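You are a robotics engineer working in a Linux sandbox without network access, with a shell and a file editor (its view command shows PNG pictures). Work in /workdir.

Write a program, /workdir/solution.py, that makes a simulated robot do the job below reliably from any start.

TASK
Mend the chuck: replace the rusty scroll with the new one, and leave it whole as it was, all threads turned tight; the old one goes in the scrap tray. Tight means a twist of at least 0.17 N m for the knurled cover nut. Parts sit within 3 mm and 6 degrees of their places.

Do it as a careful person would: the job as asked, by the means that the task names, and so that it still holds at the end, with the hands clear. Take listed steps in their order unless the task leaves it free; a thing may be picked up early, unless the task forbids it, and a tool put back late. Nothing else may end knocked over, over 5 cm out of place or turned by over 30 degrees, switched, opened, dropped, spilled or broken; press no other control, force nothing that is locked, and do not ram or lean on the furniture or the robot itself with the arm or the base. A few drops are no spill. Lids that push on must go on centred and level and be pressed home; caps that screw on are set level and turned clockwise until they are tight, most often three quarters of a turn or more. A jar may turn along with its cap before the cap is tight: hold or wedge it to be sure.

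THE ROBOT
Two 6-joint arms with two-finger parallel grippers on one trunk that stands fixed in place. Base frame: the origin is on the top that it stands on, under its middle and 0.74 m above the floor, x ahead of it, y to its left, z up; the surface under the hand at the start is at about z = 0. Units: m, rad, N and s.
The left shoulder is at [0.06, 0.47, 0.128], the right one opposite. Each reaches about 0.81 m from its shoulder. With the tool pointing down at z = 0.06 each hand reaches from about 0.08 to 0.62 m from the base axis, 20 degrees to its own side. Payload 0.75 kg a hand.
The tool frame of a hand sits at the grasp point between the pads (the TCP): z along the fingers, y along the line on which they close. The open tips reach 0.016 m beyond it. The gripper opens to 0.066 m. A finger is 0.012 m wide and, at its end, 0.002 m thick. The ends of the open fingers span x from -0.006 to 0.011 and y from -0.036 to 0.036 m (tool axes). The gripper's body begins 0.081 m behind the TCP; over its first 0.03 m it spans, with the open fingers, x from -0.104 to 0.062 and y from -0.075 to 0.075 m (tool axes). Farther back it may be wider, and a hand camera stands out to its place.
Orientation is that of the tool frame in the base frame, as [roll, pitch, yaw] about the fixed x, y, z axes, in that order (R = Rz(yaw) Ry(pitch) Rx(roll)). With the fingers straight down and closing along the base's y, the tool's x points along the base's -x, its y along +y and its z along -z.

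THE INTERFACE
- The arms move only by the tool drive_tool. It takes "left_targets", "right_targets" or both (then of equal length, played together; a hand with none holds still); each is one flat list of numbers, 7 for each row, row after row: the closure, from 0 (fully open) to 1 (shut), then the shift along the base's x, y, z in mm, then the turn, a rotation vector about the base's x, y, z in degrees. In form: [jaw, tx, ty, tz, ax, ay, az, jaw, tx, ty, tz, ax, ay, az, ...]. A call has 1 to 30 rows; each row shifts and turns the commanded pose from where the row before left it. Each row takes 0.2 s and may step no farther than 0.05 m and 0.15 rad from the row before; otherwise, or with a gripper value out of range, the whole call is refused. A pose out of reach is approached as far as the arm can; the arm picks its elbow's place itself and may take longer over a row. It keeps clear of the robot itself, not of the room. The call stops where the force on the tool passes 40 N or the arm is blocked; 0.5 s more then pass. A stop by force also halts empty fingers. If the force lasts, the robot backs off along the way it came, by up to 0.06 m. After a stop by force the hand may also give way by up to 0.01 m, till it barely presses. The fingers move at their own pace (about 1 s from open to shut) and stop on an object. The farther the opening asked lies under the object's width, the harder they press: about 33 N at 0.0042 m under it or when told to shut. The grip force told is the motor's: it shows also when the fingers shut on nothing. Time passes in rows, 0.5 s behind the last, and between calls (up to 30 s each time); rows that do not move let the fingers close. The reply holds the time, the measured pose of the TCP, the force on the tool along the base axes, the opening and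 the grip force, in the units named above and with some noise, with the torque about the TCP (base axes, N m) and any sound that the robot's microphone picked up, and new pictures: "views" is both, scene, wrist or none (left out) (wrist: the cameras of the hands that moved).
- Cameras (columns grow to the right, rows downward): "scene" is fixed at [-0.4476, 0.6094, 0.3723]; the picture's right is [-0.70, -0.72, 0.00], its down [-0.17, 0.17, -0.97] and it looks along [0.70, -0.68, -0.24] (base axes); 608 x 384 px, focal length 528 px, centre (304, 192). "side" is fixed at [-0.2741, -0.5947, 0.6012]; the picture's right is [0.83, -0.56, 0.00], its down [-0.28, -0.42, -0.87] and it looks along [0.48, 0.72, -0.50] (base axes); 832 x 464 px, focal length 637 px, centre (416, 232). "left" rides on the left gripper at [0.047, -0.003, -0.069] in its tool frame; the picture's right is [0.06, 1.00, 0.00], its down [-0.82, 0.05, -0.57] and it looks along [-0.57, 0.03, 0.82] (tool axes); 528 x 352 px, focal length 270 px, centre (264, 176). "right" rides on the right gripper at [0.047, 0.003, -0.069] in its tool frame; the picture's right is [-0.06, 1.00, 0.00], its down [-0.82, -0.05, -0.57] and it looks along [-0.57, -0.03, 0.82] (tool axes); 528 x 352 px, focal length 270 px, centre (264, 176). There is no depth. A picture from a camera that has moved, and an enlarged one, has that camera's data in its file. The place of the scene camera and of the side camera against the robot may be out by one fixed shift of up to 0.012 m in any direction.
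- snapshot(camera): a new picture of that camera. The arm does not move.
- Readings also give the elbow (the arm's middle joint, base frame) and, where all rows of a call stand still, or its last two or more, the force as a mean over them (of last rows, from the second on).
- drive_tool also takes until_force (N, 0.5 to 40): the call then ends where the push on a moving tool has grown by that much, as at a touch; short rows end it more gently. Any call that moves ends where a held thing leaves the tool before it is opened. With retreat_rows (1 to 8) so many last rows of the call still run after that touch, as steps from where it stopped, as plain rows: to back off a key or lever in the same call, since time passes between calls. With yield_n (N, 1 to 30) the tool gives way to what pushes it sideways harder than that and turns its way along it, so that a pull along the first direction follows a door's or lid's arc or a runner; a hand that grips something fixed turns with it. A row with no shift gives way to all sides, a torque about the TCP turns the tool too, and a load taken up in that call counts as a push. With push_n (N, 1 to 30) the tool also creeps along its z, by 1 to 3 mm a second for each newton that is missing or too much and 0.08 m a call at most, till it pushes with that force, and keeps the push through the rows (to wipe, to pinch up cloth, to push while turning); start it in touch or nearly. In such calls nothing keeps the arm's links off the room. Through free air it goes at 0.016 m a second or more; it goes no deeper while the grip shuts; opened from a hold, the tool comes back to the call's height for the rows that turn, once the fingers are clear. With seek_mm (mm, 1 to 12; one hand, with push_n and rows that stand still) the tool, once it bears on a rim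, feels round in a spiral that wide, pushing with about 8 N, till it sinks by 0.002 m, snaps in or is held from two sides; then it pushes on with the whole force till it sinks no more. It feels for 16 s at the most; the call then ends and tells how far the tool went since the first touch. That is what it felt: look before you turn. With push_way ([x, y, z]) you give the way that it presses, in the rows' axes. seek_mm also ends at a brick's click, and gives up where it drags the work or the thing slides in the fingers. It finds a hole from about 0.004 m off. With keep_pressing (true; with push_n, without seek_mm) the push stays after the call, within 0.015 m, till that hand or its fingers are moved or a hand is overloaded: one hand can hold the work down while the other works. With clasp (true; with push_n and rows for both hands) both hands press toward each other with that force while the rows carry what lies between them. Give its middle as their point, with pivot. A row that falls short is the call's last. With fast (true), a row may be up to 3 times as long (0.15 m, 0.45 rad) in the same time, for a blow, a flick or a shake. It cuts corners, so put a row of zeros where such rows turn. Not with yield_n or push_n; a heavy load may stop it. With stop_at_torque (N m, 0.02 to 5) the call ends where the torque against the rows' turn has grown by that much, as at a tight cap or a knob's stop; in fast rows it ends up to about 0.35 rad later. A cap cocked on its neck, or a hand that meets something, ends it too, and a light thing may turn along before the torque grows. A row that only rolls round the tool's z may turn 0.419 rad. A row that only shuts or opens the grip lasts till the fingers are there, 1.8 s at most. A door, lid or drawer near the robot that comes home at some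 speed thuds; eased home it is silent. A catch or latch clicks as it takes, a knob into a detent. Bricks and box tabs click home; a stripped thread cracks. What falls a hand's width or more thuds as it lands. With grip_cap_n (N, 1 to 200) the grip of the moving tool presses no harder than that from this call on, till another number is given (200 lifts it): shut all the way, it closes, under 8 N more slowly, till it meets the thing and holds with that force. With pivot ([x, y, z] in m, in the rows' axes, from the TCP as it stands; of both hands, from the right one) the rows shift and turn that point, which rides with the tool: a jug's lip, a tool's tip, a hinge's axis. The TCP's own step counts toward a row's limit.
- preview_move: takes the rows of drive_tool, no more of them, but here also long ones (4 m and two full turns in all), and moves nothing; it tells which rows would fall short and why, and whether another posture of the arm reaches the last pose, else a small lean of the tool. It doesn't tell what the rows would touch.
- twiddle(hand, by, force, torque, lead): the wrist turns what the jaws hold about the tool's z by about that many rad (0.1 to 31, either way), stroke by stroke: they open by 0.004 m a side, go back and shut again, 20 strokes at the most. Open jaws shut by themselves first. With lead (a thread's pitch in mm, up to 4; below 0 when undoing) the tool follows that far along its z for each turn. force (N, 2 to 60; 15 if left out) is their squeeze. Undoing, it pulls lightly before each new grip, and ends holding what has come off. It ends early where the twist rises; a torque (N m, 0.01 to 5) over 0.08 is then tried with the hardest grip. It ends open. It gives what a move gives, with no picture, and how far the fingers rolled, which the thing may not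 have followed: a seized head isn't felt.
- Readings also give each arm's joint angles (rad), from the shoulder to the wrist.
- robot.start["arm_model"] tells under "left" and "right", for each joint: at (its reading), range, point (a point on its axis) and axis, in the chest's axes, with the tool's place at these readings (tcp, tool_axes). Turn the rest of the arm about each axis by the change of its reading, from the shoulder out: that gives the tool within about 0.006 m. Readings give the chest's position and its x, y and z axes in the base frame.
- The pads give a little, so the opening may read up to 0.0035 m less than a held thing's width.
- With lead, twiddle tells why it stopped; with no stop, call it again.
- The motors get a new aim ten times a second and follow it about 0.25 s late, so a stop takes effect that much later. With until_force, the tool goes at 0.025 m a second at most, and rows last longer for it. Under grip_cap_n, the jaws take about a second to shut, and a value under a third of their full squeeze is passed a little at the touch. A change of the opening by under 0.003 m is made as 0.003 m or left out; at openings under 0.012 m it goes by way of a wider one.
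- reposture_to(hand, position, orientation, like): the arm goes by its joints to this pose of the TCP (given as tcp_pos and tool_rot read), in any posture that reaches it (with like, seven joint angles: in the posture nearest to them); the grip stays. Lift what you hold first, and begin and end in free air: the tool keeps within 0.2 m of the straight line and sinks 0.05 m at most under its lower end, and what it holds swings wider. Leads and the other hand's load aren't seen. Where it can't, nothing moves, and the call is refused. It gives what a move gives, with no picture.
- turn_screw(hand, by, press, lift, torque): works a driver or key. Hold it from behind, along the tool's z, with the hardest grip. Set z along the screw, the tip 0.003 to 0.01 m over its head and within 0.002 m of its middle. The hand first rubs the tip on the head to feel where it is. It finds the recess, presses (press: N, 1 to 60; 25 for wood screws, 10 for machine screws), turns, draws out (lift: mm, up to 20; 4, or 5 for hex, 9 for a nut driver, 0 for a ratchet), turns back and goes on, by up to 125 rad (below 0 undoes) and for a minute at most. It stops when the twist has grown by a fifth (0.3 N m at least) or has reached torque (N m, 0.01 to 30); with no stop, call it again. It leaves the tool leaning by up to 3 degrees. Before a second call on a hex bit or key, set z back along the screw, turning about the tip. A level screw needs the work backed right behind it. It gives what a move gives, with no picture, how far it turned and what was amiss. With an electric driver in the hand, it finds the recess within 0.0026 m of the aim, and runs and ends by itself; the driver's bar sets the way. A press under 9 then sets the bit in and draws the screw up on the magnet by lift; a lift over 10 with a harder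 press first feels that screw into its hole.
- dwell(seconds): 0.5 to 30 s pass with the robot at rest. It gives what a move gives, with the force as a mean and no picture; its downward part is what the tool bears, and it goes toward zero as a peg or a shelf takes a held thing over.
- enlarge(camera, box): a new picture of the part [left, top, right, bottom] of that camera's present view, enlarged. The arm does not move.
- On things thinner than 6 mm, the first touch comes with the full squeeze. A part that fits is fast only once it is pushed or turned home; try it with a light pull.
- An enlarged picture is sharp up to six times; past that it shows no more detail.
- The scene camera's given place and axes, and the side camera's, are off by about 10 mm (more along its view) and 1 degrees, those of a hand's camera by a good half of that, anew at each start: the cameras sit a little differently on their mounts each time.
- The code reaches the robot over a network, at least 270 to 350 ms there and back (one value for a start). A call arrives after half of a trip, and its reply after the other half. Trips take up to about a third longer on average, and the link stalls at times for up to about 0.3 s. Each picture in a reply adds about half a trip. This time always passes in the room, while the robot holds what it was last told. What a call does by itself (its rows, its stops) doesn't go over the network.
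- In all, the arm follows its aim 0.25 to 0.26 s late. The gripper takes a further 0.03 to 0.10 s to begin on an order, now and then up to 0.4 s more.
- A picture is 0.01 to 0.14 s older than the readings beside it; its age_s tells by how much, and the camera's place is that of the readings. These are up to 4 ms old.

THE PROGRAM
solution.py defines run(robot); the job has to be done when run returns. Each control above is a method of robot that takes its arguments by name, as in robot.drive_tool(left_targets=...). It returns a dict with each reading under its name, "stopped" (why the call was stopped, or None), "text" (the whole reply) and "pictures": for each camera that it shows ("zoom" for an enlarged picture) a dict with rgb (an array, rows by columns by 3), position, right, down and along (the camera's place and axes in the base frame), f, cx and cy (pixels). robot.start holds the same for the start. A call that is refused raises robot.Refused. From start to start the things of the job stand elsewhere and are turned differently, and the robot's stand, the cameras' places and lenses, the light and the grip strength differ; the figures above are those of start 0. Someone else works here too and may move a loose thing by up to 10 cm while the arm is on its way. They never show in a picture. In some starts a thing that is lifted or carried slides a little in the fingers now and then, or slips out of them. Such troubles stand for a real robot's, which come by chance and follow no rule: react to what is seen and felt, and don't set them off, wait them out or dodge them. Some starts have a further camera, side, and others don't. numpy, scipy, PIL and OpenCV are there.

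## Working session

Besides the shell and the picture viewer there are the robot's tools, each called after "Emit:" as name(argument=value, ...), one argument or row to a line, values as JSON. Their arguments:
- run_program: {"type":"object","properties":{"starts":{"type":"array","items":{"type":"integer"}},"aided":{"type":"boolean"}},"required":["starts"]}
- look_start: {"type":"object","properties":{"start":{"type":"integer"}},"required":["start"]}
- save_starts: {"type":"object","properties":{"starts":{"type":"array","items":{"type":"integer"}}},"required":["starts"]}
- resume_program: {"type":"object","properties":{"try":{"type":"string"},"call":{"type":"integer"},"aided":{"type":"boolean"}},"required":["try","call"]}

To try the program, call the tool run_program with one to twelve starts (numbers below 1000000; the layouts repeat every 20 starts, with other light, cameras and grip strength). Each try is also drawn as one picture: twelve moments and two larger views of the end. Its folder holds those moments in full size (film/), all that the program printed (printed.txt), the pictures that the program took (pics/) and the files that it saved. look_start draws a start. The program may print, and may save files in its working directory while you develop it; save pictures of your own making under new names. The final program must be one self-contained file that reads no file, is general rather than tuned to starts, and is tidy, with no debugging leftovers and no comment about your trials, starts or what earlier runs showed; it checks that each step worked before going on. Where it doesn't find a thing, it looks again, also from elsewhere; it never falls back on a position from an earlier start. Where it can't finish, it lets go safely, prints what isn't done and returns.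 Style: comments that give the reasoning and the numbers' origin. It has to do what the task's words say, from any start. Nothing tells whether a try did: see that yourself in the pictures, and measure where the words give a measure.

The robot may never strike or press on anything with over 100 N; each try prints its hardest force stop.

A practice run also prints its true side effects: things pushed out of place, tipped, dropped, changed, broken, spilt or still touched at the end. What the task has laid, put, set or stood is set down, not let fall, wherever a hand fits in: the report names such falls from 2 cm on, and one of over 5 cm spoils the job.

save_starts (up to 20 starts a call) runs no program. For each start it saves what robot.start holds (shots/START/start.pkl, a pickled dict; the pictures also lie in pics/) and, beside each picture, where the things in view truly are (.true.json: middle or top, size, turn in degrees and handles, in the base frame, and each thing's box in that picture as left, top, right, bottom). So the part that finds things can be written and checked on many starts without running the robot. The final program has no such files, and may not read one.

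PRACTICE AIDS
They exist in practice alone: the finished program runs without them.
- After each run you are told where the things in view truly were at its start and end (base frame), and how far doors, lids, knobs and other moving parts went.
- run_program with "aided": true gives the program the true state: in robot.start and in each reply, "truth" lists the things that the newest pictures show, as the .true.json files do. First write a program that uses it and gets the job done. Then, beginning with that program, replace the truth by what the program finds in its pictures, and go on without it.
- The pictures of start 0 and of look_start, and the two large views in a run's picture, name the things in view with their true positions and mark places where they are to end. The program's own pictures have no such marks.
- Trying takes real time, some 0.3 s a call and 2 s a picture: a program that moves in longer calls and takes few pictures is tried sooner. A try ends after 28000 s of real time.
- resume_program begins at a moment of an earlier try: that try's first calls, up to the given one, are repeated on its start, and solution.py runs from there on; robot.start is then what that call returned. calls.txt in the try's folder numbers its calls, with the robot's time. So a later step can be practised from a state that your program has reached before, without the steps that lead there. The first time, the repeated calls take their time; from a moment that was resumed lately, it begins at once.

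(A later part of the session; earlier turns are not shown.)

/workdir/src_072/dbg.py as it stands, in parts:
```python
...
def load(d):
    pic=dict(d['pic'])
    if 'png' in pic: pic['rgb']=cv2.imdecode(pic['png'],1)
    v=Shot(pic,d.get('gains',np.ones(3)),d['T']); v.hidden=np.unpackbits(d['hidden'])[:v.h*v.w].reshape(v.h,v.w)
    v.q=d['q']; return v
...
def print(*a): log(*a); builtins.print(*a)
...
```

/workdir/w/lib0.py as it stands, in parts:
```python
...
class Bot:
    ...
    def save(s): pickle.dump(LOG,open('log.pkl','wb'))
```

```bash
cd /workdir && sed -n 1000,1480p solution.py
```

```text
        def each(verb, parts, deliver):
            return [(f'{verb} the {p.name}', functools.partial(self.carry, self.right, p, deliver)) for p in parts]
        return [('find the chuck and the new scroll', self.survey),
                ('find the scrap tray', self.survey_left),
                *each('take off', [*self.nuts, self.cover, *self.pinions], self.park),
                ('put the rusty scroll in the scrap tray', self.scrap),
                *each('fit', [self.new, *self.pinions, self.cover], self.insert),
                *each('screw on and tighten', self.nuts, self.screw_on)]

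    # Keeping clear. The arms know nothing of the room, so every low move is laid over a height map.

    def heights(self, without=None):
        """The height map. The robot's own are the mast at the origin, which leans back, and the arms' feet."""
        things = [((0, 0), 0.055, 0.11), (self.right.shoulder, 0.09, 0.2), (self.left.shoulder, 0.09, 0.2)]
        things += [((-0.39 * (z - 0.11), 0), 0.025, z + 0.02) for z in np.arange(0.11, 0.5, 0.04)]
        things += [(self.chuck[:3, 3], 0.118, 0.004), (self.chuck[:3, 3], 0.066, RIM)]      # its site and body
        things += [(stud, 0.004, STUD_TOP) for stud in apply(self.chuck, STUDS)] + self.bumps
        if self.tray is not None:
            things.append((self.tray[:3, 3], 0.108, 0.032))
        things += [disc for p in self.parts if p.pose is not None and p is not without for disc in p.discs()]
        plate = self.on_plate(self.table.cells) * 0.011         # as high as its bolts' heads
        return np.maximum(self.table.heights(things), plate)

    def on_plate(self, points):
        return (abs(apply(inv(self.chuck), points)[..., :2]) < PLATE).all(-1)

    def way(self, hand, target):
        """Poses that lead to the target, or as low over it as is clear. The way is kept low, as a part may slip out:
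        it rises only where something stands, and draws in toward the shoulder to get round what is tall."""
        studs = self.table.disc(self.chuck[:3, 3], 0.066) * STUD_TOP        # too thin to be met one by one
        heights = ndimage.maximum_filter(np.maximum(self.heights(hand.load), studs), 7)     # 12 mm to spare
        points = hand.points

        def clear(T):       # as its joints reverse, an arm sags by up to 10 mm, and by 17 mm when stretched to 0.58 m
            spare = np.interp(norm(T[:2, 3] - hand.shoulder[:2]), (0.48, 0.58), (0.016, 0.027))
            return T[2, 3] + max(0, self.table.intrusion(heights, T, points).max() + spare)
        corners = [hand.tool] + [hand.tool_at(q) for q in hand.path_to([target], 0.015)]
        if hand.load and hand.load.kind is PINION:
            corners = self.round_chuck(corners, hand.held)
        low = min(hand.tool[2, 3], target[2, 3])
        for T in corners[1:-1]:
            reach, outward = norm(T[:2, 3] - hand.shoulder[:2]), level(hand.outward(T[:3, 3]))
            for r in np.arange(max(reach, NEAREST), NEAREST - 0.005, -0.01):
                T[:3, 3] = hand.shoulder + r * outward + UP * low
                if clear(T) < max(TALL, low + 0.001):
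                    break
        poses = corners[:1]
        for A, B in zip(corners, corners[1:]):
            n = math.ceil(norm(gap(A, B)[:2]) / 0.02 + 1e-6)
            poses += [nudged(A, gap(A, B) * k / n) for k in range(1, n + 1)]
        # Rise once and sink once, and always rise before moving on.
        need = np.array([clear(T) for T in poses])
        need[1:-1] = ndimage.maximum_filter1d(need, 3)[1:-1]
        need = np.minimum(np.maximum.accumulate(need), np.maximum.accumulate(need[::-1])[::-1])
        way = []
        for i, T in enumerate(poses):
            for z in (need[i], need[i:i + 2].max()):
                pose = shifted(T, UP * (z - T[2, 3]))
                if not way or norm(gap(way[-1], pose)) > 0.001:
                    way.append(pose)
        return way

    def round_chuck(self, poses, held):
        """Bend a way that crosses the open chuck round its front: no finger gets at a pinion that falls inside."""
        c = self.chuck[:3, 3]
        places = np.array([(T @ held)[:3, 3] for T in poses]) * [1, 1, 0]
        if norm(places - c, axis=1).min() > 0.05:       # the cavity's radius is 0.048
            return poses
        ends = [math.atan2(*(p - c)[1::-1]) for p in places[[0, -1]]]
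        corners = np.array([places[0], *(c + 0.08 * level(a) for a in np.linspace(*ends, 12)), places[-1]])
        along = np.r_[0, np.cumsum(norm(np.diff(corners, axis=0), axis=1))]
        bent = np.transpose([np.interp(np.linspace(0, along[-1], len(poses)), along, x) for x in corners.T])
        return [shifted(T, by) for T, by in zip(poses, bent - places)]

    def travel(self, hand, target):
        """Go the way to the target, leaning where it is too high to reach. After a stop, try once more, higher."""
        way = []
        for T in self.way(hand, target):
            leant = hand.within_reach(T) if T[2, 3] > 0.12 else None
            way.append(T if leant is None else leant)
        for _ in range(2):
            stopped = hand.move(*way, rest=1)
            if norm(gap(hand.tool, way[-1])[:3]) < 0.02:
                return
            way = way[int(np.argmin([norm(gap(hand.tool, T)) for T in way])):]
            if stopped:
                hand.rise(0.03)
                way = [shifted(T, UP * 0.03) for T in way[:-1]] + way[-1:]
        raise GiveUp(f'the {hand.side} arm is held up on its way')

    @staticmethod
    def go_high(hand, x, y, yaw):
        """Go straight up and then to a place above everything; False if that is out of reach."""
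        T = hand.within_reach(downward([x, y, HIGH], yaw))
        if T is None:
            return False
        first = hand.within_reach(shifted(hand.tool, UP * max(0, HIGH - 0.01 - hand.tool[2, 3])))
        hand.move(*([] if first is None else [first]), T, step=0.03, rest=2)
        return True

    def withdraw(self, hand):
        """Take the hand up in front of its own shoulder, out of the other's way."""
        x, y, _ = hand.shoulder
        self.go_high(hand, x + 0.2, y * 0.8, 0)

    # Finding the chuck and the tray

    def survey(self):
        """Find the chuck, calibrate the right arm by it, map the table and find the new scroll."""
        hand = self.right
        self.withdraw(self.left)
        self.go_high(hand, *LOOKOUTS[0])
        hand.balance()
        shots = [self.sight(hand) for place in LOOKOUTS if self.go_high(hand, *place)]
        if self.chuck is None:
            raise GiveUp('the chuck is not in sight')
        # The first sighting was rough, and the arm's foot has taken up its error. Hand that back to the chuck.
        self.chuck[:2, 3] -= hand.errors[12:14]
        hand.errors[12:14] = 0
        views = [(0, 0.22, 0), (70, 0.21, 0), (150, 0.21, 0), (90, 0.19, -12), (110, 0.17, 0)]
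        shots += self.sight_closely(hand, views)
        for part in self.parts:
            part.seat = self.chuck @ part.seat
            part.pose = None if part is self.new else part.seat
        for shot in shots:
            shot.T = hand.tool_at(shot.q) @ hand.mount
            self.table.note(shot)
        if not any(self.follow_up(hand, self.new, shot) for shot in shots):
            self.find(hand, self.new)

    def survey_left(self):
        """Calibrate the left arm by the chuck while that is still closed, and find the tray."""
        hand, c = self.left, self.chuck[:3, 3]
        self.withdraw(self.right)
        for width in FINGER_VIEWS:
            hand.sight_fingers(width)
        yaw = hand.outward(c)
        self.go_high(hand, *(c - 0.18 * level(yaw))[:2], yaw)
        hand.balance()
        self.sight(hand)
        yaw = math.degrees(yaw)
        self.sight_closely(hand, [(yaw, 0.22, 0), (yaw + 70, 0.21, 0), (yaw - 60, 0.2, 0), (yaw, 0.17, 0)])
        self.find_tray()
        self.withdraw(hand)

    def sight(self, hand):
        """Calibrate from where the hand stands, by its fingers if they are still wanted and by the closed chuck."""
        if len(hand.finger_sightings) < len(FINGER_VIEWS):
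            hand.sight_fingers(FINGER_VIEWS[len(hand.finger_sightings)])
        shot = hand.look()
        self.sight_chuck(hand, shot, closed_chuck)
        return shot

    def sight_closely(self, hand, views):
        """Sight the chuck in postures like those of the work, given as yaw, height and lean (angles in degrees)."""
        c, shots = self.chuck[:3, 3], []
        for yaw, z, lean in views:
            yaw = math.radians(yaw)
            T = hand.within_reach(downward(c - 0.03 * level(yaw) + UP * z, yaw, math.radians(lean)), c + UP * LID)
            if T is not None:
                hand.move(shifted(T, UP * max(0, hand.tool[2, 3] - T[2, 3]) / 2), T, step=0.03, rest=2)
                shots.append(self.sight(hand))
        if len(hand.sightings) < 3 or not hand.finger_sightings:
            raise GiveUp(f'the {hand.side} camera does not make out the chuck and the fingers')
        return shots

    def sight_chuck(self, hand, shot, shape):
        """Look for the chuck in the shot and, if it is there, calibrate the arm by it. Till the arm is known it is
        sought at every green spot; the leaflet's drawings of it fail the fit, or do not stand on the table."""
        if len(hand.sightings) > 1:
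            priors = [self.chuck]
        else:
            yaws = np.radians(np.arange(0, 360, 15)) if self.chuck is None else [heading(self.chuck)]
            priors = [upright(p, yaw) for p in self.table.blobs(shot, 'green', LID, *COVER.blob)[:4] for yaw in yaws]
        if not priors:
            return
        spread = np.array([0.02] * 3 + [0.08] * 3)      # an uncalibrated camera is some 5 degrees off
        rough = max((Fit(shot, shape, T, spread, COARSE) for T in priors), key=lambda f: f.hits)
        fit = best_fit(shot, shape, rough.T, spread / 2, COARSE)
        if fit.score >= 0.7 and fit.points >= 150 and tilt(fit.T) < 0.25 and abs(fit.T[2, 3]) < 0.06:
            if self.chuck is None:
                self.chuck = upright(fit.T[:3, 3] * [1, 1, 0], heading(fit.T))
            hand.add_sighting(shot, fit, self.chuck)

    def find_tray(self):
        """Look for the red tray, 0.15 m square, over the left half of the table. It counts once it has been
        seen from right above; the camera looks back under the hand, so the TCP stands 0.08 m short of it."""
        hand, c = self.left, self.chuck[:3, 3]
        places = [] if self.tray is None else [(*self.tray[:2, 3], hand.outward(c))]
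        places += [(c[0], c[1] + 0.3, -np.pi / 2), (c[0], c[1] + 0.2, 0), (0.3, 0.3, np.pi / 2), (0.3, 0.45, 0)]
        for x, y, yaw in places:
            for _ in range(2):
                if not self.go_high(hand, *(np.array([x, y, 0]) - 0.08 * level(yaw))[:2], yaw):
                    break
                shot = hand.look()
                self.table.note(shot)
                found = self.table.blobs(shot, 'red', 0.024, 0.07, 0.085)
                if not found:
                    break
                if norm(found[0][:2] - (x, y)) < 0.04:
                    # Taken as complex numbers, the points of a square have fourth powers that tell its turn.
                    red = self.table.flatten(shot, 'red', 0.024)[0] & self.table.disc(found[0], 0.115)
                    points = (self.table.cells[red] - found[0]) @ [1, 1j, 0]
                    self.tray = upright(found[0], np.angle(-(points ** 4).sum()) / 4)
                    return
                x, y = found[0][:2]
        raise GiveUp('the scrap tray is not in sight')

    # Finding and measuring the parts. A loose part is never taken on trust: it may have rolled or been moved.

    def find(self, hand, part):
        """Measure where the part is: at its last known place, else near it, else anywhere on the hand's half."""
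        views = []
        if part.pose is not None:
            if self.inspect(hand, part, part.pose):
                return
            p, yaw = part.pose[:3, 3], heading(hand.tool) + np.pi
            views = [(*(p - 0.08 * level(yaw + a))[:2], yaw + a) for a in (0, 2.1, -2.1)]
        mirror = 1 if hand is self.right else -1
        for place in [*views, *LOOKOUTS * (1, mirror, mirror)]:
            hand.set_jaws(OPEN)
            if self.go_high(hand, *place):
                shot = hand.look()
                self.table.note(shot)
                if self.follow_up(hand, part, shot):
                    return
        if part.kind is not PINION or norm(part.pose[:3, 3] - part.seat[:3, 3]) > 0.06:
            raise GiveUp(f'the {part.name} is not in sight')
        part.pose = part.seat       # dark on dark, it may have dropped into its slot unseen; the grip will tell

    def follow_up(self, hand, part, shot):
        """Take a close look at everything in the shot that may be the part."""
        guesses = self.candidates(part, shot)
        if part.kind in (SCROLL, COVER) and part.pose is not None and part.over_seat:
            guesses = itertools.chain(guesses, self.perched(part, shot, part.pose))
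        return any(self.inspect(hand, part, guess) for guess in guesses)

    def candidates(self, part, shot):
        """The poses of the spots, on the table, the plate or the chuck, that have the part's colour and outline
        and are not some other known thing; the likeliest first."""
        k, heights, found = part.kind, self.heights(part), []
        others = [p for p in self.parts if p is not part and p.pose is not None]
        tip = 0.02 if k in (NUT, PINION) else 0.12      # the wide parts may lie aslant on something
        for floor in (0, LID):
            for p in self.table.blobs(shot, part.colour, floor + 0.012, *k.blob):
                p = p + UP * max(floor, PLATE_TOP * self.on_plate(p))
                on_chuck = norm(p[:2] - self.chuck[:2, 3]) < 0.065
                taken = any(norm(other.pose[:3, 3] - p) < 0.6 * other.kind.radius + 0.007
                            for other in others if floor == 0 or other.kind is k)
                if taken or on_chuck != (floor > 0) or heights[self.table.index(p)] > floor + 2 * k.radius + 0.01:
                    continue
                fit = part.likeliest(shot, part.ways_to_lie(p), [0.006] * 3 + [tip, tip, 0.2], MEDIUM)
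                found.append((part.likeness(shot, fit), part.standing(part.foot(fit.T, p[2]), fit.T[:3, :3])))
        return [T for likeness, T in sorted(found, key=lambda item: -item[0]) if likeness > 0.7]

    @staticmethod
    def perched(part, shot, guess):
        """The pose of a part that has come to lie higher or lower than guessed, maybe aslant, if there is one."""
        poses = [shifted(guess, UP * z) for z in np.arange(-0.042, 0.05, 0.007) if guess[2, 3] + z > -0.002]
        fit = part.likeliest(shot, poses, [0.008, 0.008, 0.005, 0.12, 0.12, 0.15], COARSE)
        if part.likeness(shot, fit) > 0.62:
            yield fit.T

    def hover(self, hand, T):
        """Go over the grasp T to look at it. Where the neighbours keep the hand high, it stands back along
        its fingers, as from right above a leant hand would have the part outside its picture."""
        self.travel(hand, shifted(T, UP * 0.045))
        high = hand.tool[2, 3] - T[2, 3]
        if high > 0.07:
            self.travel(hand, shifted(T, T[:3, 2] * high / T[2, 2]))

    def inspect(self, hand, part, guess):
        """Hover over the guessed pose and fit the part's outline, till it is seen from right over its grasp, where
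        what is left of the arm's error cancels. On success the part's pose is set."""
        before = part.pose
        for _ in range(5):
            part.pose = guess
            T = None if guess is None else self.grasp(hand, part)
            if T is None:
                break
            hand.set_jaws(part.opening(T))
            try:
                self.hover(hand, T)
            except GiveUp:      # it may yet be seen elsewhere
                break
            shot = hand.look()
            self.table.note(shot)
            spread = np.r_[0.005, 0.005, 0.003, [0.06 if tilt(guess) > 0.08 else 0.015] * 2, 0.1]
            fit = best_fit(shot, part.outline(guess), guess, spread, COARSE, tries=8, enough=0.8)
            if (part.kind is NUT or part is self.old) and not part.at_seat:
                fit = self.way_up(part, shot, fit, spread)
            if part.likeness(shot, fit) < (0.5 if part.over_seat else 0.6):     # the chuck hides some edges
                guess = next(itertools.chain(self.candidates(part, shot), self.perched(part, shot, guess)), None)
            elif norm(gap(guess, fit.T)[:3]) > 0.008:
                guess = fit.T
            else:
                part.pose = fit.T
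                return True
        part.pose = before
        return False

    @staticmethod
    def way_up(part, shot, fit, spread):
        """The fit for the way in which a loose part lies. Unless the guessed one leaves no doubt, all are tried.
        Upside down a nut shows the same two circles as upright and more, so that reading is given a start."""
        fits = [fit]
        if fit.rough_score < 0.93:
            floor = apply(part.pose, NUT.hull)[:, 2].min() if part.kind is NUT else 0
            fits.append(part.likeliest(shot, part.ways_to_lie(part.foot(fit.T, floor)), spread, COARSE))
        fit = max(fits, key=lambda f: part.likeness(shot, f))
        if part.kind is not NUT:
            return fit
        T = fit.T @ rigid(turn([0, np.pi, 0]), 2 * DISC)
        flipped = best_fit(shot, part.outline(T), T, spread, COARSE, tries=3)
        return max(fit, flipped, key=lambda f: part.likeness(shot, f) + 0.12 * (tilt(f.T) > 2.8))

    @staticmethod
    def measure_held(hand):
        """Fit the part in the fingers. The pads fix it along y and about x; it may slide down, and a pinion's
        head may be pushed up. The known pose is given a start over those."""
        k, outline = hand.load.kind, hand.load.outline(hand.tool @ hand.held)
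        if (k is NUT and hand.held[2, 2] > -0.955) or (k is PINION and hand.held[0, 0] > -0.5):
            return      # held this way, the fingers hide it
        shot = hand.look(MIDDLE if k in (NUT, PINION) else None)
        shot.T = hand.mount
        spread = np.array([0.002, 0.0004, 0.003, 0.01, 0.008 if k is PINION else 0.04, 0.08 if k is COVER else 0.005])
        fits = [Fit(shot, outline, shifted(hand.held, UP * slide), spread, COARSE) for slide in np.arange(4) * 0.004]
        fit = max(fits, key=lambda f: f.score + 0.1 * (f is fits[0]))
        if k is PINION and fit.score < 0.5:
            spread[4] = 0.08
            tipped = [nudged(hand.held, np.array([0, 0, -0.017, 0, -1, 0]) * a) for a in np.arange(0.2, 0.7, 0.15)]
            fits = [fit] + [Fit(shot, outline, T, spread, COARSE) for T in tipped]
            fit = max(fits, key=lambda f: f.score + 0.2 * (f is fits[0]))
        if fit.score > 0.45:
            hand.held = fit.T

    @staticmethod
    def seated(hand, part):
        """Check from above, at two heights if need be, that the part which was let go lies in its seat, a little
        better than the task's 3 mm; if not, it is to be found anew. Only a pinion has room to be that far off, along
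        its shaft and inward, so that bound leaves twice the fit's error of 0.6 mm to spare."""
        spread = np.array([0.003, 0.003, 0.001 if part.kind is PINION else 0.002, 0.01, 0.01, 0.03])
        seat = part.nearest_seat(part.pose)
        for _ in range(2):
            fit = best_fit(hand.look(), part.kind.outline, seat, spread, MEDIUM, tries=4, enough=0.85)
            miss = gap(seat, fit.T)
            inward = miss[:3] @ seat[:3, 0] * (part.kind is PINION)
            if fit.score > 0.35 and norm(miss[:2]) < 0.0025 and miss[2] < 0.0028 and inward < 0.0018:
                part.pose = part.seat
                return True
            hand.rise(0.012)
        part.pose = seat
        return False

    # Picking up

    def carry(self, hand, part, deliver):
        """Pick the part up and deliver it. Where it slips out, find it and begin again; where it is held
        awkwardly or three times does not go home, put it down for a new grip."""
        misses = 0
        for _ in range(14):
            try:
                if hand.load is None and not self.pick(hand, part):
                    self.let_go(hand, part)
                    part.pose = part.pose.copy()        # no longer taken as built in
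                elif misses == 3 or (hand.awkward and deliver != self.park):
                    misses = 0
                    self.park(hand, part)
                elif deliver(hand, part):
                    return
                else:
                    misses += 1
            except Slipped:
                print(f'The {part.name} slipped out of the fingers; looking for it.')
                part.pose, part.has_fallen = self.fallen(part, hand.tool @ hand.held), True
                self.let_go(hand, part)
                if part is self.old:        # it is heavy enough to shove the tray
                    self.find_tray()
        raise GiveUp(f'the {part.name} would not go to its place')

    def fallen(self, part, T):
        """Where a part that fell from the pose T is likely to lie."""
        if norm(T[:2, 3] - part.seat[:2, 3]) < 0.01:
            return part.seat if part.kind is PINION else shifted(part.nearest_seat(T), UP * part.kind.landing)
        floor = min(self.heights(part)[self.table.index(T[:3, 3])], T[2, 3])
        return part.lying(np.r_[T[:2, 3], floor if floor > 0.02 else PLATE_TOP * self.on_plate(T[:3, 3])], heading(T))

    def grasps(self, hand, part):
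        """The ways to take the part, the best first: with the wrist's roll near its middle and no lean."""
        k, pose = part.kind, part.pose
        outward = hand.outward(pose[:3, 3])
        around = np.radians(sorted(range(-160, 161, 20), key=abs))
        if k is SCROLL and part.toppled(pose):
            # Its hub is out of reach, so one finger goes into the bore and the other outside the edge.
            face = pose @ rigid(turn([0, np.pi, 0]), -UP * 0.002)
            poses = [face @ downward([0, 0, 0], outward - heading(face) + a) for a in around]
            return [shifted(T, wall * T[:3, 1] - k.pad * T[:3, 0]) for T in poses for wall in (0.0335, -0.0335)]
        if part.toppled(pose):
            # Grip it across its disc, leaning toward its face. Put down with the opposite lean, it comes upright
            # or nearer to it.
            faces = outward + around if tilt(pose) > 2.8 else [math.atan2(pose[1, 2], pose[0, 2])]
            return [self.pinch(pose, yaw + back * np.pi, lean if back else -lean)
                    for lean in (MOST_LEAN, MOST_LEAN / 2, 0) for yaw in faces for back in (1, 0)]
        leans = (0, 0.25, -0.25, 0.5, -0.5) if k in (NUT, PINION) else (0,)
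        if k is PINION:         # by its tail, else by its middle or, with the hand a quarter turn off, by its two ends
            ways = [(False, yaw) for yaw in (0, 0.1, -0.1, 0.2, -0.2)]
            ways += [(True, yaw) for yaw in (0, np.pi / 2, -np.pi / 2, np.pi)] + [(False, np.pi)]
            return [pose @ part.grasp(yaw, lean, midway) for lean in leans for midway, yaw in ways]
        if k is COVER:          # toward a stud's hole, so that the camera sees how the cover is turned
            to_seat = heading(part.seat) - hand.outward(part.seat[:3, 3])
            yaws = sorted(STUD_ANGLES, key=lambda a: abs(wrap(to_seat + a)))
        else:
            yaws = outward - heading(pose) + around
        return [pose @ part.grasp(yaw, lean) for lean in leans for yaw in yaws]

    @staticmethod
    def pinch(pose, yaw, lean, sideways=0.0):
        """A grasp on the middle of a nut, whichever way that lies. The tips stay 5 mm over the table."""
        middle = apply(pose, DISC)
        T = downward(middle + UP * max(0, 0.009 - middle[2]), yaw, lean) @ rigid(turn([sideways, 0, 0]), [0, 0, 0])
        return shifted(T, -0.012 * T[:3, 2] - 0.003 * T[:3, 0])

    def last_resorts(self, part):
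        """For a nut that lies hard by the chuck, any grasp will do that gets it out: askew, by its faces, or leant
        sideways as far as the lower tip stays off the ground."""
        face = math.atan2(part.pose[1, 2], part.pose[0, 2])
        yaws = face + np.radians(sorted(range(-90, 90, 15), key=abs))
        leans = sorted(np.linspace(-MOST_LEAN, MOST_LEAN, 9), key=abs)
        for sideways, yaw, lean, back in itertools.product((0, 0.2, -0.2), yaws, leans, (0, np.pi)):
            yield self.pinch(part.pose, yaw + back, lean, sideways)

    def grasp(self, hand, part):
        """The first grasp that is within reach, also as high up as the part may have to be lifted, and clear of the
        neighbours; else the one that is least hampered; else None."""
        heights = ndimage.maximum_filter(self.heights(part), 3)
        choices = []
        for T in itertools.chain(self.grasps(hand, part), self.last_resorts(part) if part.kind is NUT else []):
            above = hand.within_reach(shifted(T, UP * (part.kind.clear + 0.05)), most=0.35)
            T = hand.within_reach(T if above is None else rigid(above[:3, :3], T[:3, 3]), most=0.35)
            if T is None:
                continue
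            cost = (self.table.intrusion(heights, T, hand_points(part.opening(T))) - 0.002).clip(0).sum()
            cost += 0.03 * sum(norm(gap(T, B) * np.repeat([30, 1], 3)) < 0.5 for B in self.barred)
            if cost == 0 or part.at_seat:
                return T
            choices.append((cost, T))
        return min(choices, key=lambda choice: choice[0])[1] if choices else None

    def pick(self, hand, part):
        """Grip the part and lift it; False if that fails."""
        if not part.built_in:
            self.find(hand, part)
        T = self.grasp(hand, part)
        if T is None:
            raise GiveUp(f'the {part.name} is out of reach')
        miss = gap(hand.tool, T)
        if part.built_in or norm(miss[:2]) > 0.015 or norm(miss[3:]) > 0.3:
            hand.set_jaws(part.opening(T))
            self.travel(hand, shifted(T, UP * 0.04))
        if part.built_in and hand is self.left:         # this arm has had fewer sightings
            self.sight_chuck(hand, hand.look(), open_chuck)
        if part.kind is NUT and part.at_seat:
            self.unscrew(part)
        elif hand.descend(T):
            hand.set_jaws(0)
        elif hand.tool[2, 3] > T[2, 3] + 0.002:
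            self.barred.append(T)
        if not hand.holds(part):
            return False
        # The pads centre the part, unless they hold just its wall, and they square a pinion's shaft.
        held = inv(hand.tool) @ part.pose
        if abs(held[1, 3]) < 0.02:
            held[1, 3] = 0
        if part.kind is PINION and abs(held[1, 0]) < 0.7:
            shaft = held[:3, 0] * [1, 0, 1] / norm(held[::2, 0])
            across = np.array([0, np.sign(held[1, 1]), 0])
            held[:3, :3] = np.c_[shaft, across, np.cross(shaft, across)]
        hand.load, hand.held = part, held
        if part.pose[2, 3] < 0.02:
            self.table.bare |= self.table.disc(part.pose[:3, 3], part.kind.radius + 0.008)
        return self.lift(hand)
```

```bash
cd /workdir && cat w/show.py | head -40; cat mk.sh; cat src/dbg.py; for n in 868_right 871_right 884_zoom 892_right 895_right 899_right; do python3 -c "
import json,sys
d=json.load(open('runs/072_start1215/pics/$n.json'));print('$n',{k:d[k] for k in d if k in('position','along','right','down','t')})"; done; python3 - <<'E'
from PIL import Image
ns=['871_right','884_zoom','892_right','895_right','899_right']
im=Image.new('RGB',(528*3,352*2))
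for i,n in enumerate(ns):
    im.paste(Image.open(f'/workdir/runs/072_start1215/pics/{n}.png').resize((528,352)),(528*(i%3),352*(i//3)))
im.save('/workdir/w/v1215.png')
E
ls runs/072_start1215/film
```

```text
exec(open('/workdir/w/lib.py').read())
def show(items,out,cols=3,scale=0.84):
    ims=[]
    for run,ids in items:
        D,x=data(run)
        for i in ids:
            d=D[i]; im=cv2.imdecode(d['pic']['png'],1)[...,::-1].copy(); im=cv2.resize(im,(528,352))
            cv2.putText(im,'%s %d %s z%.0f'%(run[-3:],i,d['tag'],d['tool'][2,3]*1000),(5,18),0,0.55,(0,255,255),2); ims.append(cv2.resize(im,None,fx=scale,fy=scale,interpolation=cv2.INTER_AREA))
    while len(ims)%cols: ims.append(ims[0]*0)
    cv2.imwrite(out,np.vstack([np.hstack(ims[i:i+cols]) for i in range(0,len(ims),cols)]))
if __name__=='__main__':
    show([(a.split(':')[0],[int(i) for i in a.split(':')[1].split(',')]) for a in sys.argv[1:]],'/workdir/w/show.png')
#!/bin/bash
# usage: mk.sh ["python line" ...]   (debug build)
cd /workdir; cat src/[a-f]_*.py src/dbg.py > solution.py; for l in "$@"; do if [ -f "$l" ]; then cat "$l"; else echo "$l"; fi >> solution.py; done; python3 -m py_compile solution.py


import pickle,builtins,os,traceback,time
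_shot0=Shot.__init__
def _shot(s,picture,gains,T): _shot0(s,picture,gains,T); s.rgb=np.ascontiguousarray(picture['rgb']); s.gains=np.array(gains)
Shot.__init__=_shot
np.set_printoptions(precision=4,suppress=True,linewidth=220)
DATA=[]; CALLS=[]; rad=math.radians; STATE={'t':0,'truth':[],'depth':0}
def draw(v,shape,T,im=None,k=1,col=(0,255,0)):
    if im is None:
        im=cv2.resize(v.rgb[...,::-1],None,fx=k,fy=k,interpolation=cv2.INTER_CUBIC)
    P,n,off,ok=measure(v,shape,T,2.5)
    for u,g in zip(v.project(P),ok&(abs(off)<0.8)):
        cv2.circle(im,tuple(((u+.5)*k-.5).round().astype(int).tolist()),0 if k<2 else 1,col if g else (0,0,255),-1)
    return im
def load(d):
    pic=dict(d['pic'])
    if 'png' in pic: pic['rgb']=cv2.imdecode(pic['png'],1)
    v=Shot(pic,d.get('gains',np.ones(3)),d['T']); v.hidden=np.unpackbits(d['hidden'])[:v.h*v.w].reshape(v.h,v.w)
    v.q=d['q']; return v
def mm(x): return np.r_[np.array(x[:3])*1000,np.degrees(x[3:])].round(1)
def P3(T): return None if T is None else '[%.1f %.1f %.1f y%.0f t%.1f]'%(*T[:3,3]*1000,np.degrees(heading(T)),np.degrees(tilt(T)))
class Counted:
    def __init__(s,robot,n=0): s.r=robot; s.n=n; s.start=robot.start; s.Refused=robot.Refused
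    def __getattr__(s,name):
        f=getattr(s.r,name)
        def g(**kw):
            s.n+=1; r=f(**kw); CALLS.append((name,kw,{k:v for k,v in r.items() if k not in('pictures','text','truth')}))
            STATE['t']=r.get('t',STATE['t']); STATE['n']=s.n
            if r.get('pictures'): STATE['truth']=r.get('truth',[])
            if r.get('heard'): log('HEARD',r['heard'])
            st=r.get('stopped')
            if st and not any(w in st for w in ('sank','grown','touch','torque','as much as was asked')): log('STOP',st[:110])
            return r
        return g
class _P(pickle.Pickler):
    def persistent_id(s,o):
        if isinstance(o,Counted): return 'robot'
        if isinstance(o,Kind): return 'cls:'+[k for k,v in globals().items() if v is o and k.isupper()][0]
        if isinstance(o,type) and globals().get(o.__name__) is o and o.__module__==Counted.__module__: return 'cls:'+o.__name__
        if isinstance(o,dict) and 'pictures' in o and o.get('pictures'): return 'none'
def restore(robot,path):
    n,i,job=restore0(robot,path)
    if job.tray is not None and job.tray.shape==(3,): job.tray=upright(job.tray)
    job.bumps=getattr(job,'bumps',[])
    for h in (job.right,job.left): h.gains=getattr(h,'gains',np.ones(3))
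    for p in job.parts: p.has_fallen=getattr(p,'has_fallen',False)
    return n,i,job
def restore0(robot,path):
    class U(pickle.Unpickler):
        def persistent_load(s,k): return robot if k=='robot' else {} if k=='none' else globals()[k[4:]]
    return U(open('/workdir/runs/'+path,'rb')).load()
_log=None
def log(*a):
    if _log: builtins.print('%5.0f #%d'%(STATE['t'],STATE.get('n',0)),' '*STATE['depth'],*a,file=_log,flush=True)
def print(*a): log(*a); builtins.print(*a)
def truth_of(name,T):
    if name.split()[-1] in ('nut','pinion'): name=name.split()[-1]
    t=[t for t in STATE['truth'] if name in t['name'] and 'centre' in t]
    if not t or T is None: return ''
    t=min(t,key=lambda t:norm(np.array(t['centre'])-T[:3,3])); return 'true %s y%.0f t%.0f'%((np.array(t['centre'])*1000).round().astype(int),t['yaw'],t['tilt'])
def hook(cls,name,after):
    f=getattr(cls,name)
    def g(*a,**k):
        STATE['depth']+=1
        try: r=f(*a,**k)
        finally: STATE['depth']-=1
        m=after(r,*a,**k)
        if m: log(name,m)
        return r
    setattr(cls,name,staticmethod(g) if isinstance(cls.__dict__[name],staticmethod) else g)
FITS=[]
def _looked(v,h,box=None):
    DATA.append(dict(tag=traceback.extract_stack()[-3].name,t=STATE['t'],side=h.side,pic=dict(png=cv2.imencode('.png',v.rgb)[1],f=v.f,cx=v.centre[0]+.5,cy=v.centre[1]+.5),gains=v.gains,T=v.T,hidden=np.packbits(v.hidden),q=v.q,tool=h.tool,width=h.width,truth=STATE['truth'],mount=h.mount,held=h.held,load=h.load and h.load.name)); FITS.clear()
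def _fitted(r,f,*a,**k): FITS.append(f); del FITS[:-40]
def _best(): 
    if not FITS: return 'nofit'
    f=max(FITS,key=lambda f:f.score); return 'pic%d s%.2f/%d'%(len(DATA)-1,f.score,f.points)
def _pose(part,T):
    if T is not None and DATA: DATA[-1].update(part=part.name,fit=T)
    return P3(T)+' '+truth_of(part.name,T) if T is not None else ''
def install():
    hook(Hand,'look',_looked); hook(Fit,'__init__',_fitted)
    hook(Hand,'sight_fingers',lambda r,h,w:'%s n%d %s'%(h.side,len(h.finger_sightings),_best()))
    hook(Hand,'add_sighting',lambda r,h,v,f,C:'%s pic%d s%.2f/%d was %s'%(h.side,len(DATA)-1,f.score,f.points,mm(gap(C,f.T))))
    hook(Job,'sight_chuck',lambda r,j,h,v,*a:None if h.sightings and h.sightings[-1][0] is v.q else 'FAIL '+_best())
    hook(Job,'inspect',lambda r,j,h,p,g:'%s %s %s %s d%s'%(p.name,'ok' if r else 'FAIL',_best(),_pose(p,p.pose if r else g),mm(gap(g,p.pose))[:3] if r else ''))
    hook(Job,'measure_held',lambda r,h:'%s rel %s %.1f %s'%(_best(),(h.held[:3,3]*1000).round(1),np.degrees(math.asin(h.held[0,2])),_pose(h.load,h.tool@h.held)))
    hook(Job,'find_tray',lambda r,j:'%s %s'%(P3(j.tray),truth_of('scrap tray',j.tray)))
    hook(Hand,'balance',lambda r,h:'%s %s'%(h.side,h.gains.round(2)))
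    hook(Job,'free_spot',lambda r,j,h,p:P3(r))
    hook(Job,'lift',lambda r,j,h:None if r else 'STUCK')
    hook(Job,'set_down',lambda r,j,h,T:None if r else 'FAIL')
    hook(Job,'enter',lambda r,j,h,p:'ok' if r else 'FAIL')
    hook(Job,'stroke',lambda r,j,n,t,a,**k:'%.1f->%.2f %s Tz %.2f e%s F%s'%(a,r[0],'STOP' if r[1] else '',j.right.torque[2],((j.right.tool[:3,3]-n.seat[:3,3])*1000).round(1),j.right.force.round()) if r[1] or abs(a)<1 or VERBOSE else None)
    hook(Hand,'touch',lambda r,h,T=None,depth=0:'e%s F%s'%('' if T is None else mm(gap(T,h.tool))[:3],h.force))
    hook(Job,'tighten',lambda r,j,n,drag:'drag %.2f Tz %s'%(drag,[c[2]['right_torque'][2] for c in CALLS[-11:-2]])+('' if r else ' FAIL'))
    hook(Job,'seated',lambda r,h,p:'%s %s %s d%s %s'%(p.name,'ok' if r else 'FAIL',_best(),(gap(p.seat,max(FITS,key=lambda f:f.score).T)[:3]@p.seat[:3,:3]*1000).round(1),truth_of(p.name,p.seat)))
    hook(Job,'pick',lambda r,j,h,p:None if r else 'FAIL w%.4f g%.0f'%(h.width,h.grip))
    hook(Job,'screw_on',lambda r,j,*a:None if r else 'FAIL')
    f0=Job.holds_down
    def hd(h):
        T=h.tool; r=f0(h); log('holds_down','ok' if r else 'FAIL',mm(gap(T,h.tool))[:3],h.force); return r
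    Job.holds_down=staticmethod(hd)
    f1=Job.release
    def rel(j,h):
        T=h.tool; st=h.strain.copy(); n=len(CALLS); f1(j,h); P=[np.array(c[2][h.side+'_tcp_pos']) for c in CALLS[n-4:n+4] if c[0]=='drive_tool'][-5:]
        log('release strain',(st*1000).round(),'relax',((P[1]-P[0])*1000).round(1),'open',((P[4]-P[1])*1000).round(1))
    Job.release=rel
    hook(Job,'regrip',lambda r,j,*a:None if r else 'FAIL')
    hook(Job,'run_down',lambda r,j,*a:None if r is not None else 'FAIL')
    hook(Job,'put_in_tray',lambda r,j,*a:None if r else 'FAIL')
    hook(Hand,'descend',lambda r,h,T:None if r else 'FAIL e%s F%s'%(mm(gap(T,h.tool)),h.force))
VERBOSE=False; RESUME=None; LAST=99
def finish(job):
    pickle.dump((DATA,dict(calls=CALLS,bare=job.table.bare,heights=job.heights())),open('data.pkl','wb'))
def run(robot):
    global _log
    _log=open('log.txt','w'); install(); robot=Counted(robot); first=0; t0=time.time()
    if RESUME: robot.n,first,job=restore(robot,RESUME)
    else: job=Job(robot)
    try:
        for i,(name,step) in enumerate(job.steps()):
            if i<first or i>LAST: continue
            _P(open(f'cp_{i}.pkl','wb')).dump((robot.n,i,job)); log('==',i,name,'cp call',robot.n)
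            step()
            if i<2: h=(job.right,job.left)[i]; log('errors',np.degrees(h.errors[:6]).round(1),mm(h.errors[6:12]),(h.errors[12:]*1000).round(1),P3(job.chuck))
        job.leave(); print('DONE %.0fs real, %.0f cpu'%(time.time()-t0,time.process_time()))
    except GiveUp as e: print('GIVEUP in',i,name,':',e); job.leave()
    except Exception: print('CRASH in',i,name,traceback.format_exc()[-700:])
    finish(job)
868_right {'position': [0.1453, -0.1389, 0.2188], 'right': [-0.8248, 0.5646, 0.0318], 'down': [0.4826, 0.6735, 0.5599], 'along': [0.2948, 0.4771, -0.8279]}
871_right {'position': [0.2972, -0.2286, 0.1394], 'right': [-0.9986, 0.0509, 0.0178], 'down': [0.0515, 0.801, 0.5965], 'along': [0.0161, 0.5965, -0.8024]}
884_zoom {'position': [0.2989, -0.2313, 0.1095], 'right': [-0.9981, 0.0582, 0.0193], 'down': [0.0586, 0.8102, 0.5833], 'along': [0.0183, 0.5834, -0.812]}
892_right {'position': [0.3626, -0.1958, 0.1772], 'right': [-0.5671, -0.8237, -0.0075], 'down': [-0.3711, 0.2474, 0.8951], 'along': [-0.7354, 0.5103, -0.4459]}
895_right {'position': [0.3186, -0.1395, 0.1349], 'right': [-0.5052, -0.8628, -0.0145], 'down': [-0.6063, 0.3429, 0.7176], 'along': [-0.6142, 0.3713, -0.6963]}
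899_right {'position': [0.3397, -0.1094, 0.1828], 'right': [0.0011, -0.9999, -0.015], 'down': [-0.7058, -0.0114, 0.7083], 'along': [-0.7084, 0.0098, -0.7057]}
00_0s.png
01_44s.png
02_105s.png
03_160s.png
04_227s.png
05_354s.png
06_490s.png
07_747s.png
08_872s.png
09_1021s.png
10_1263s.png
11_1454s.png
```

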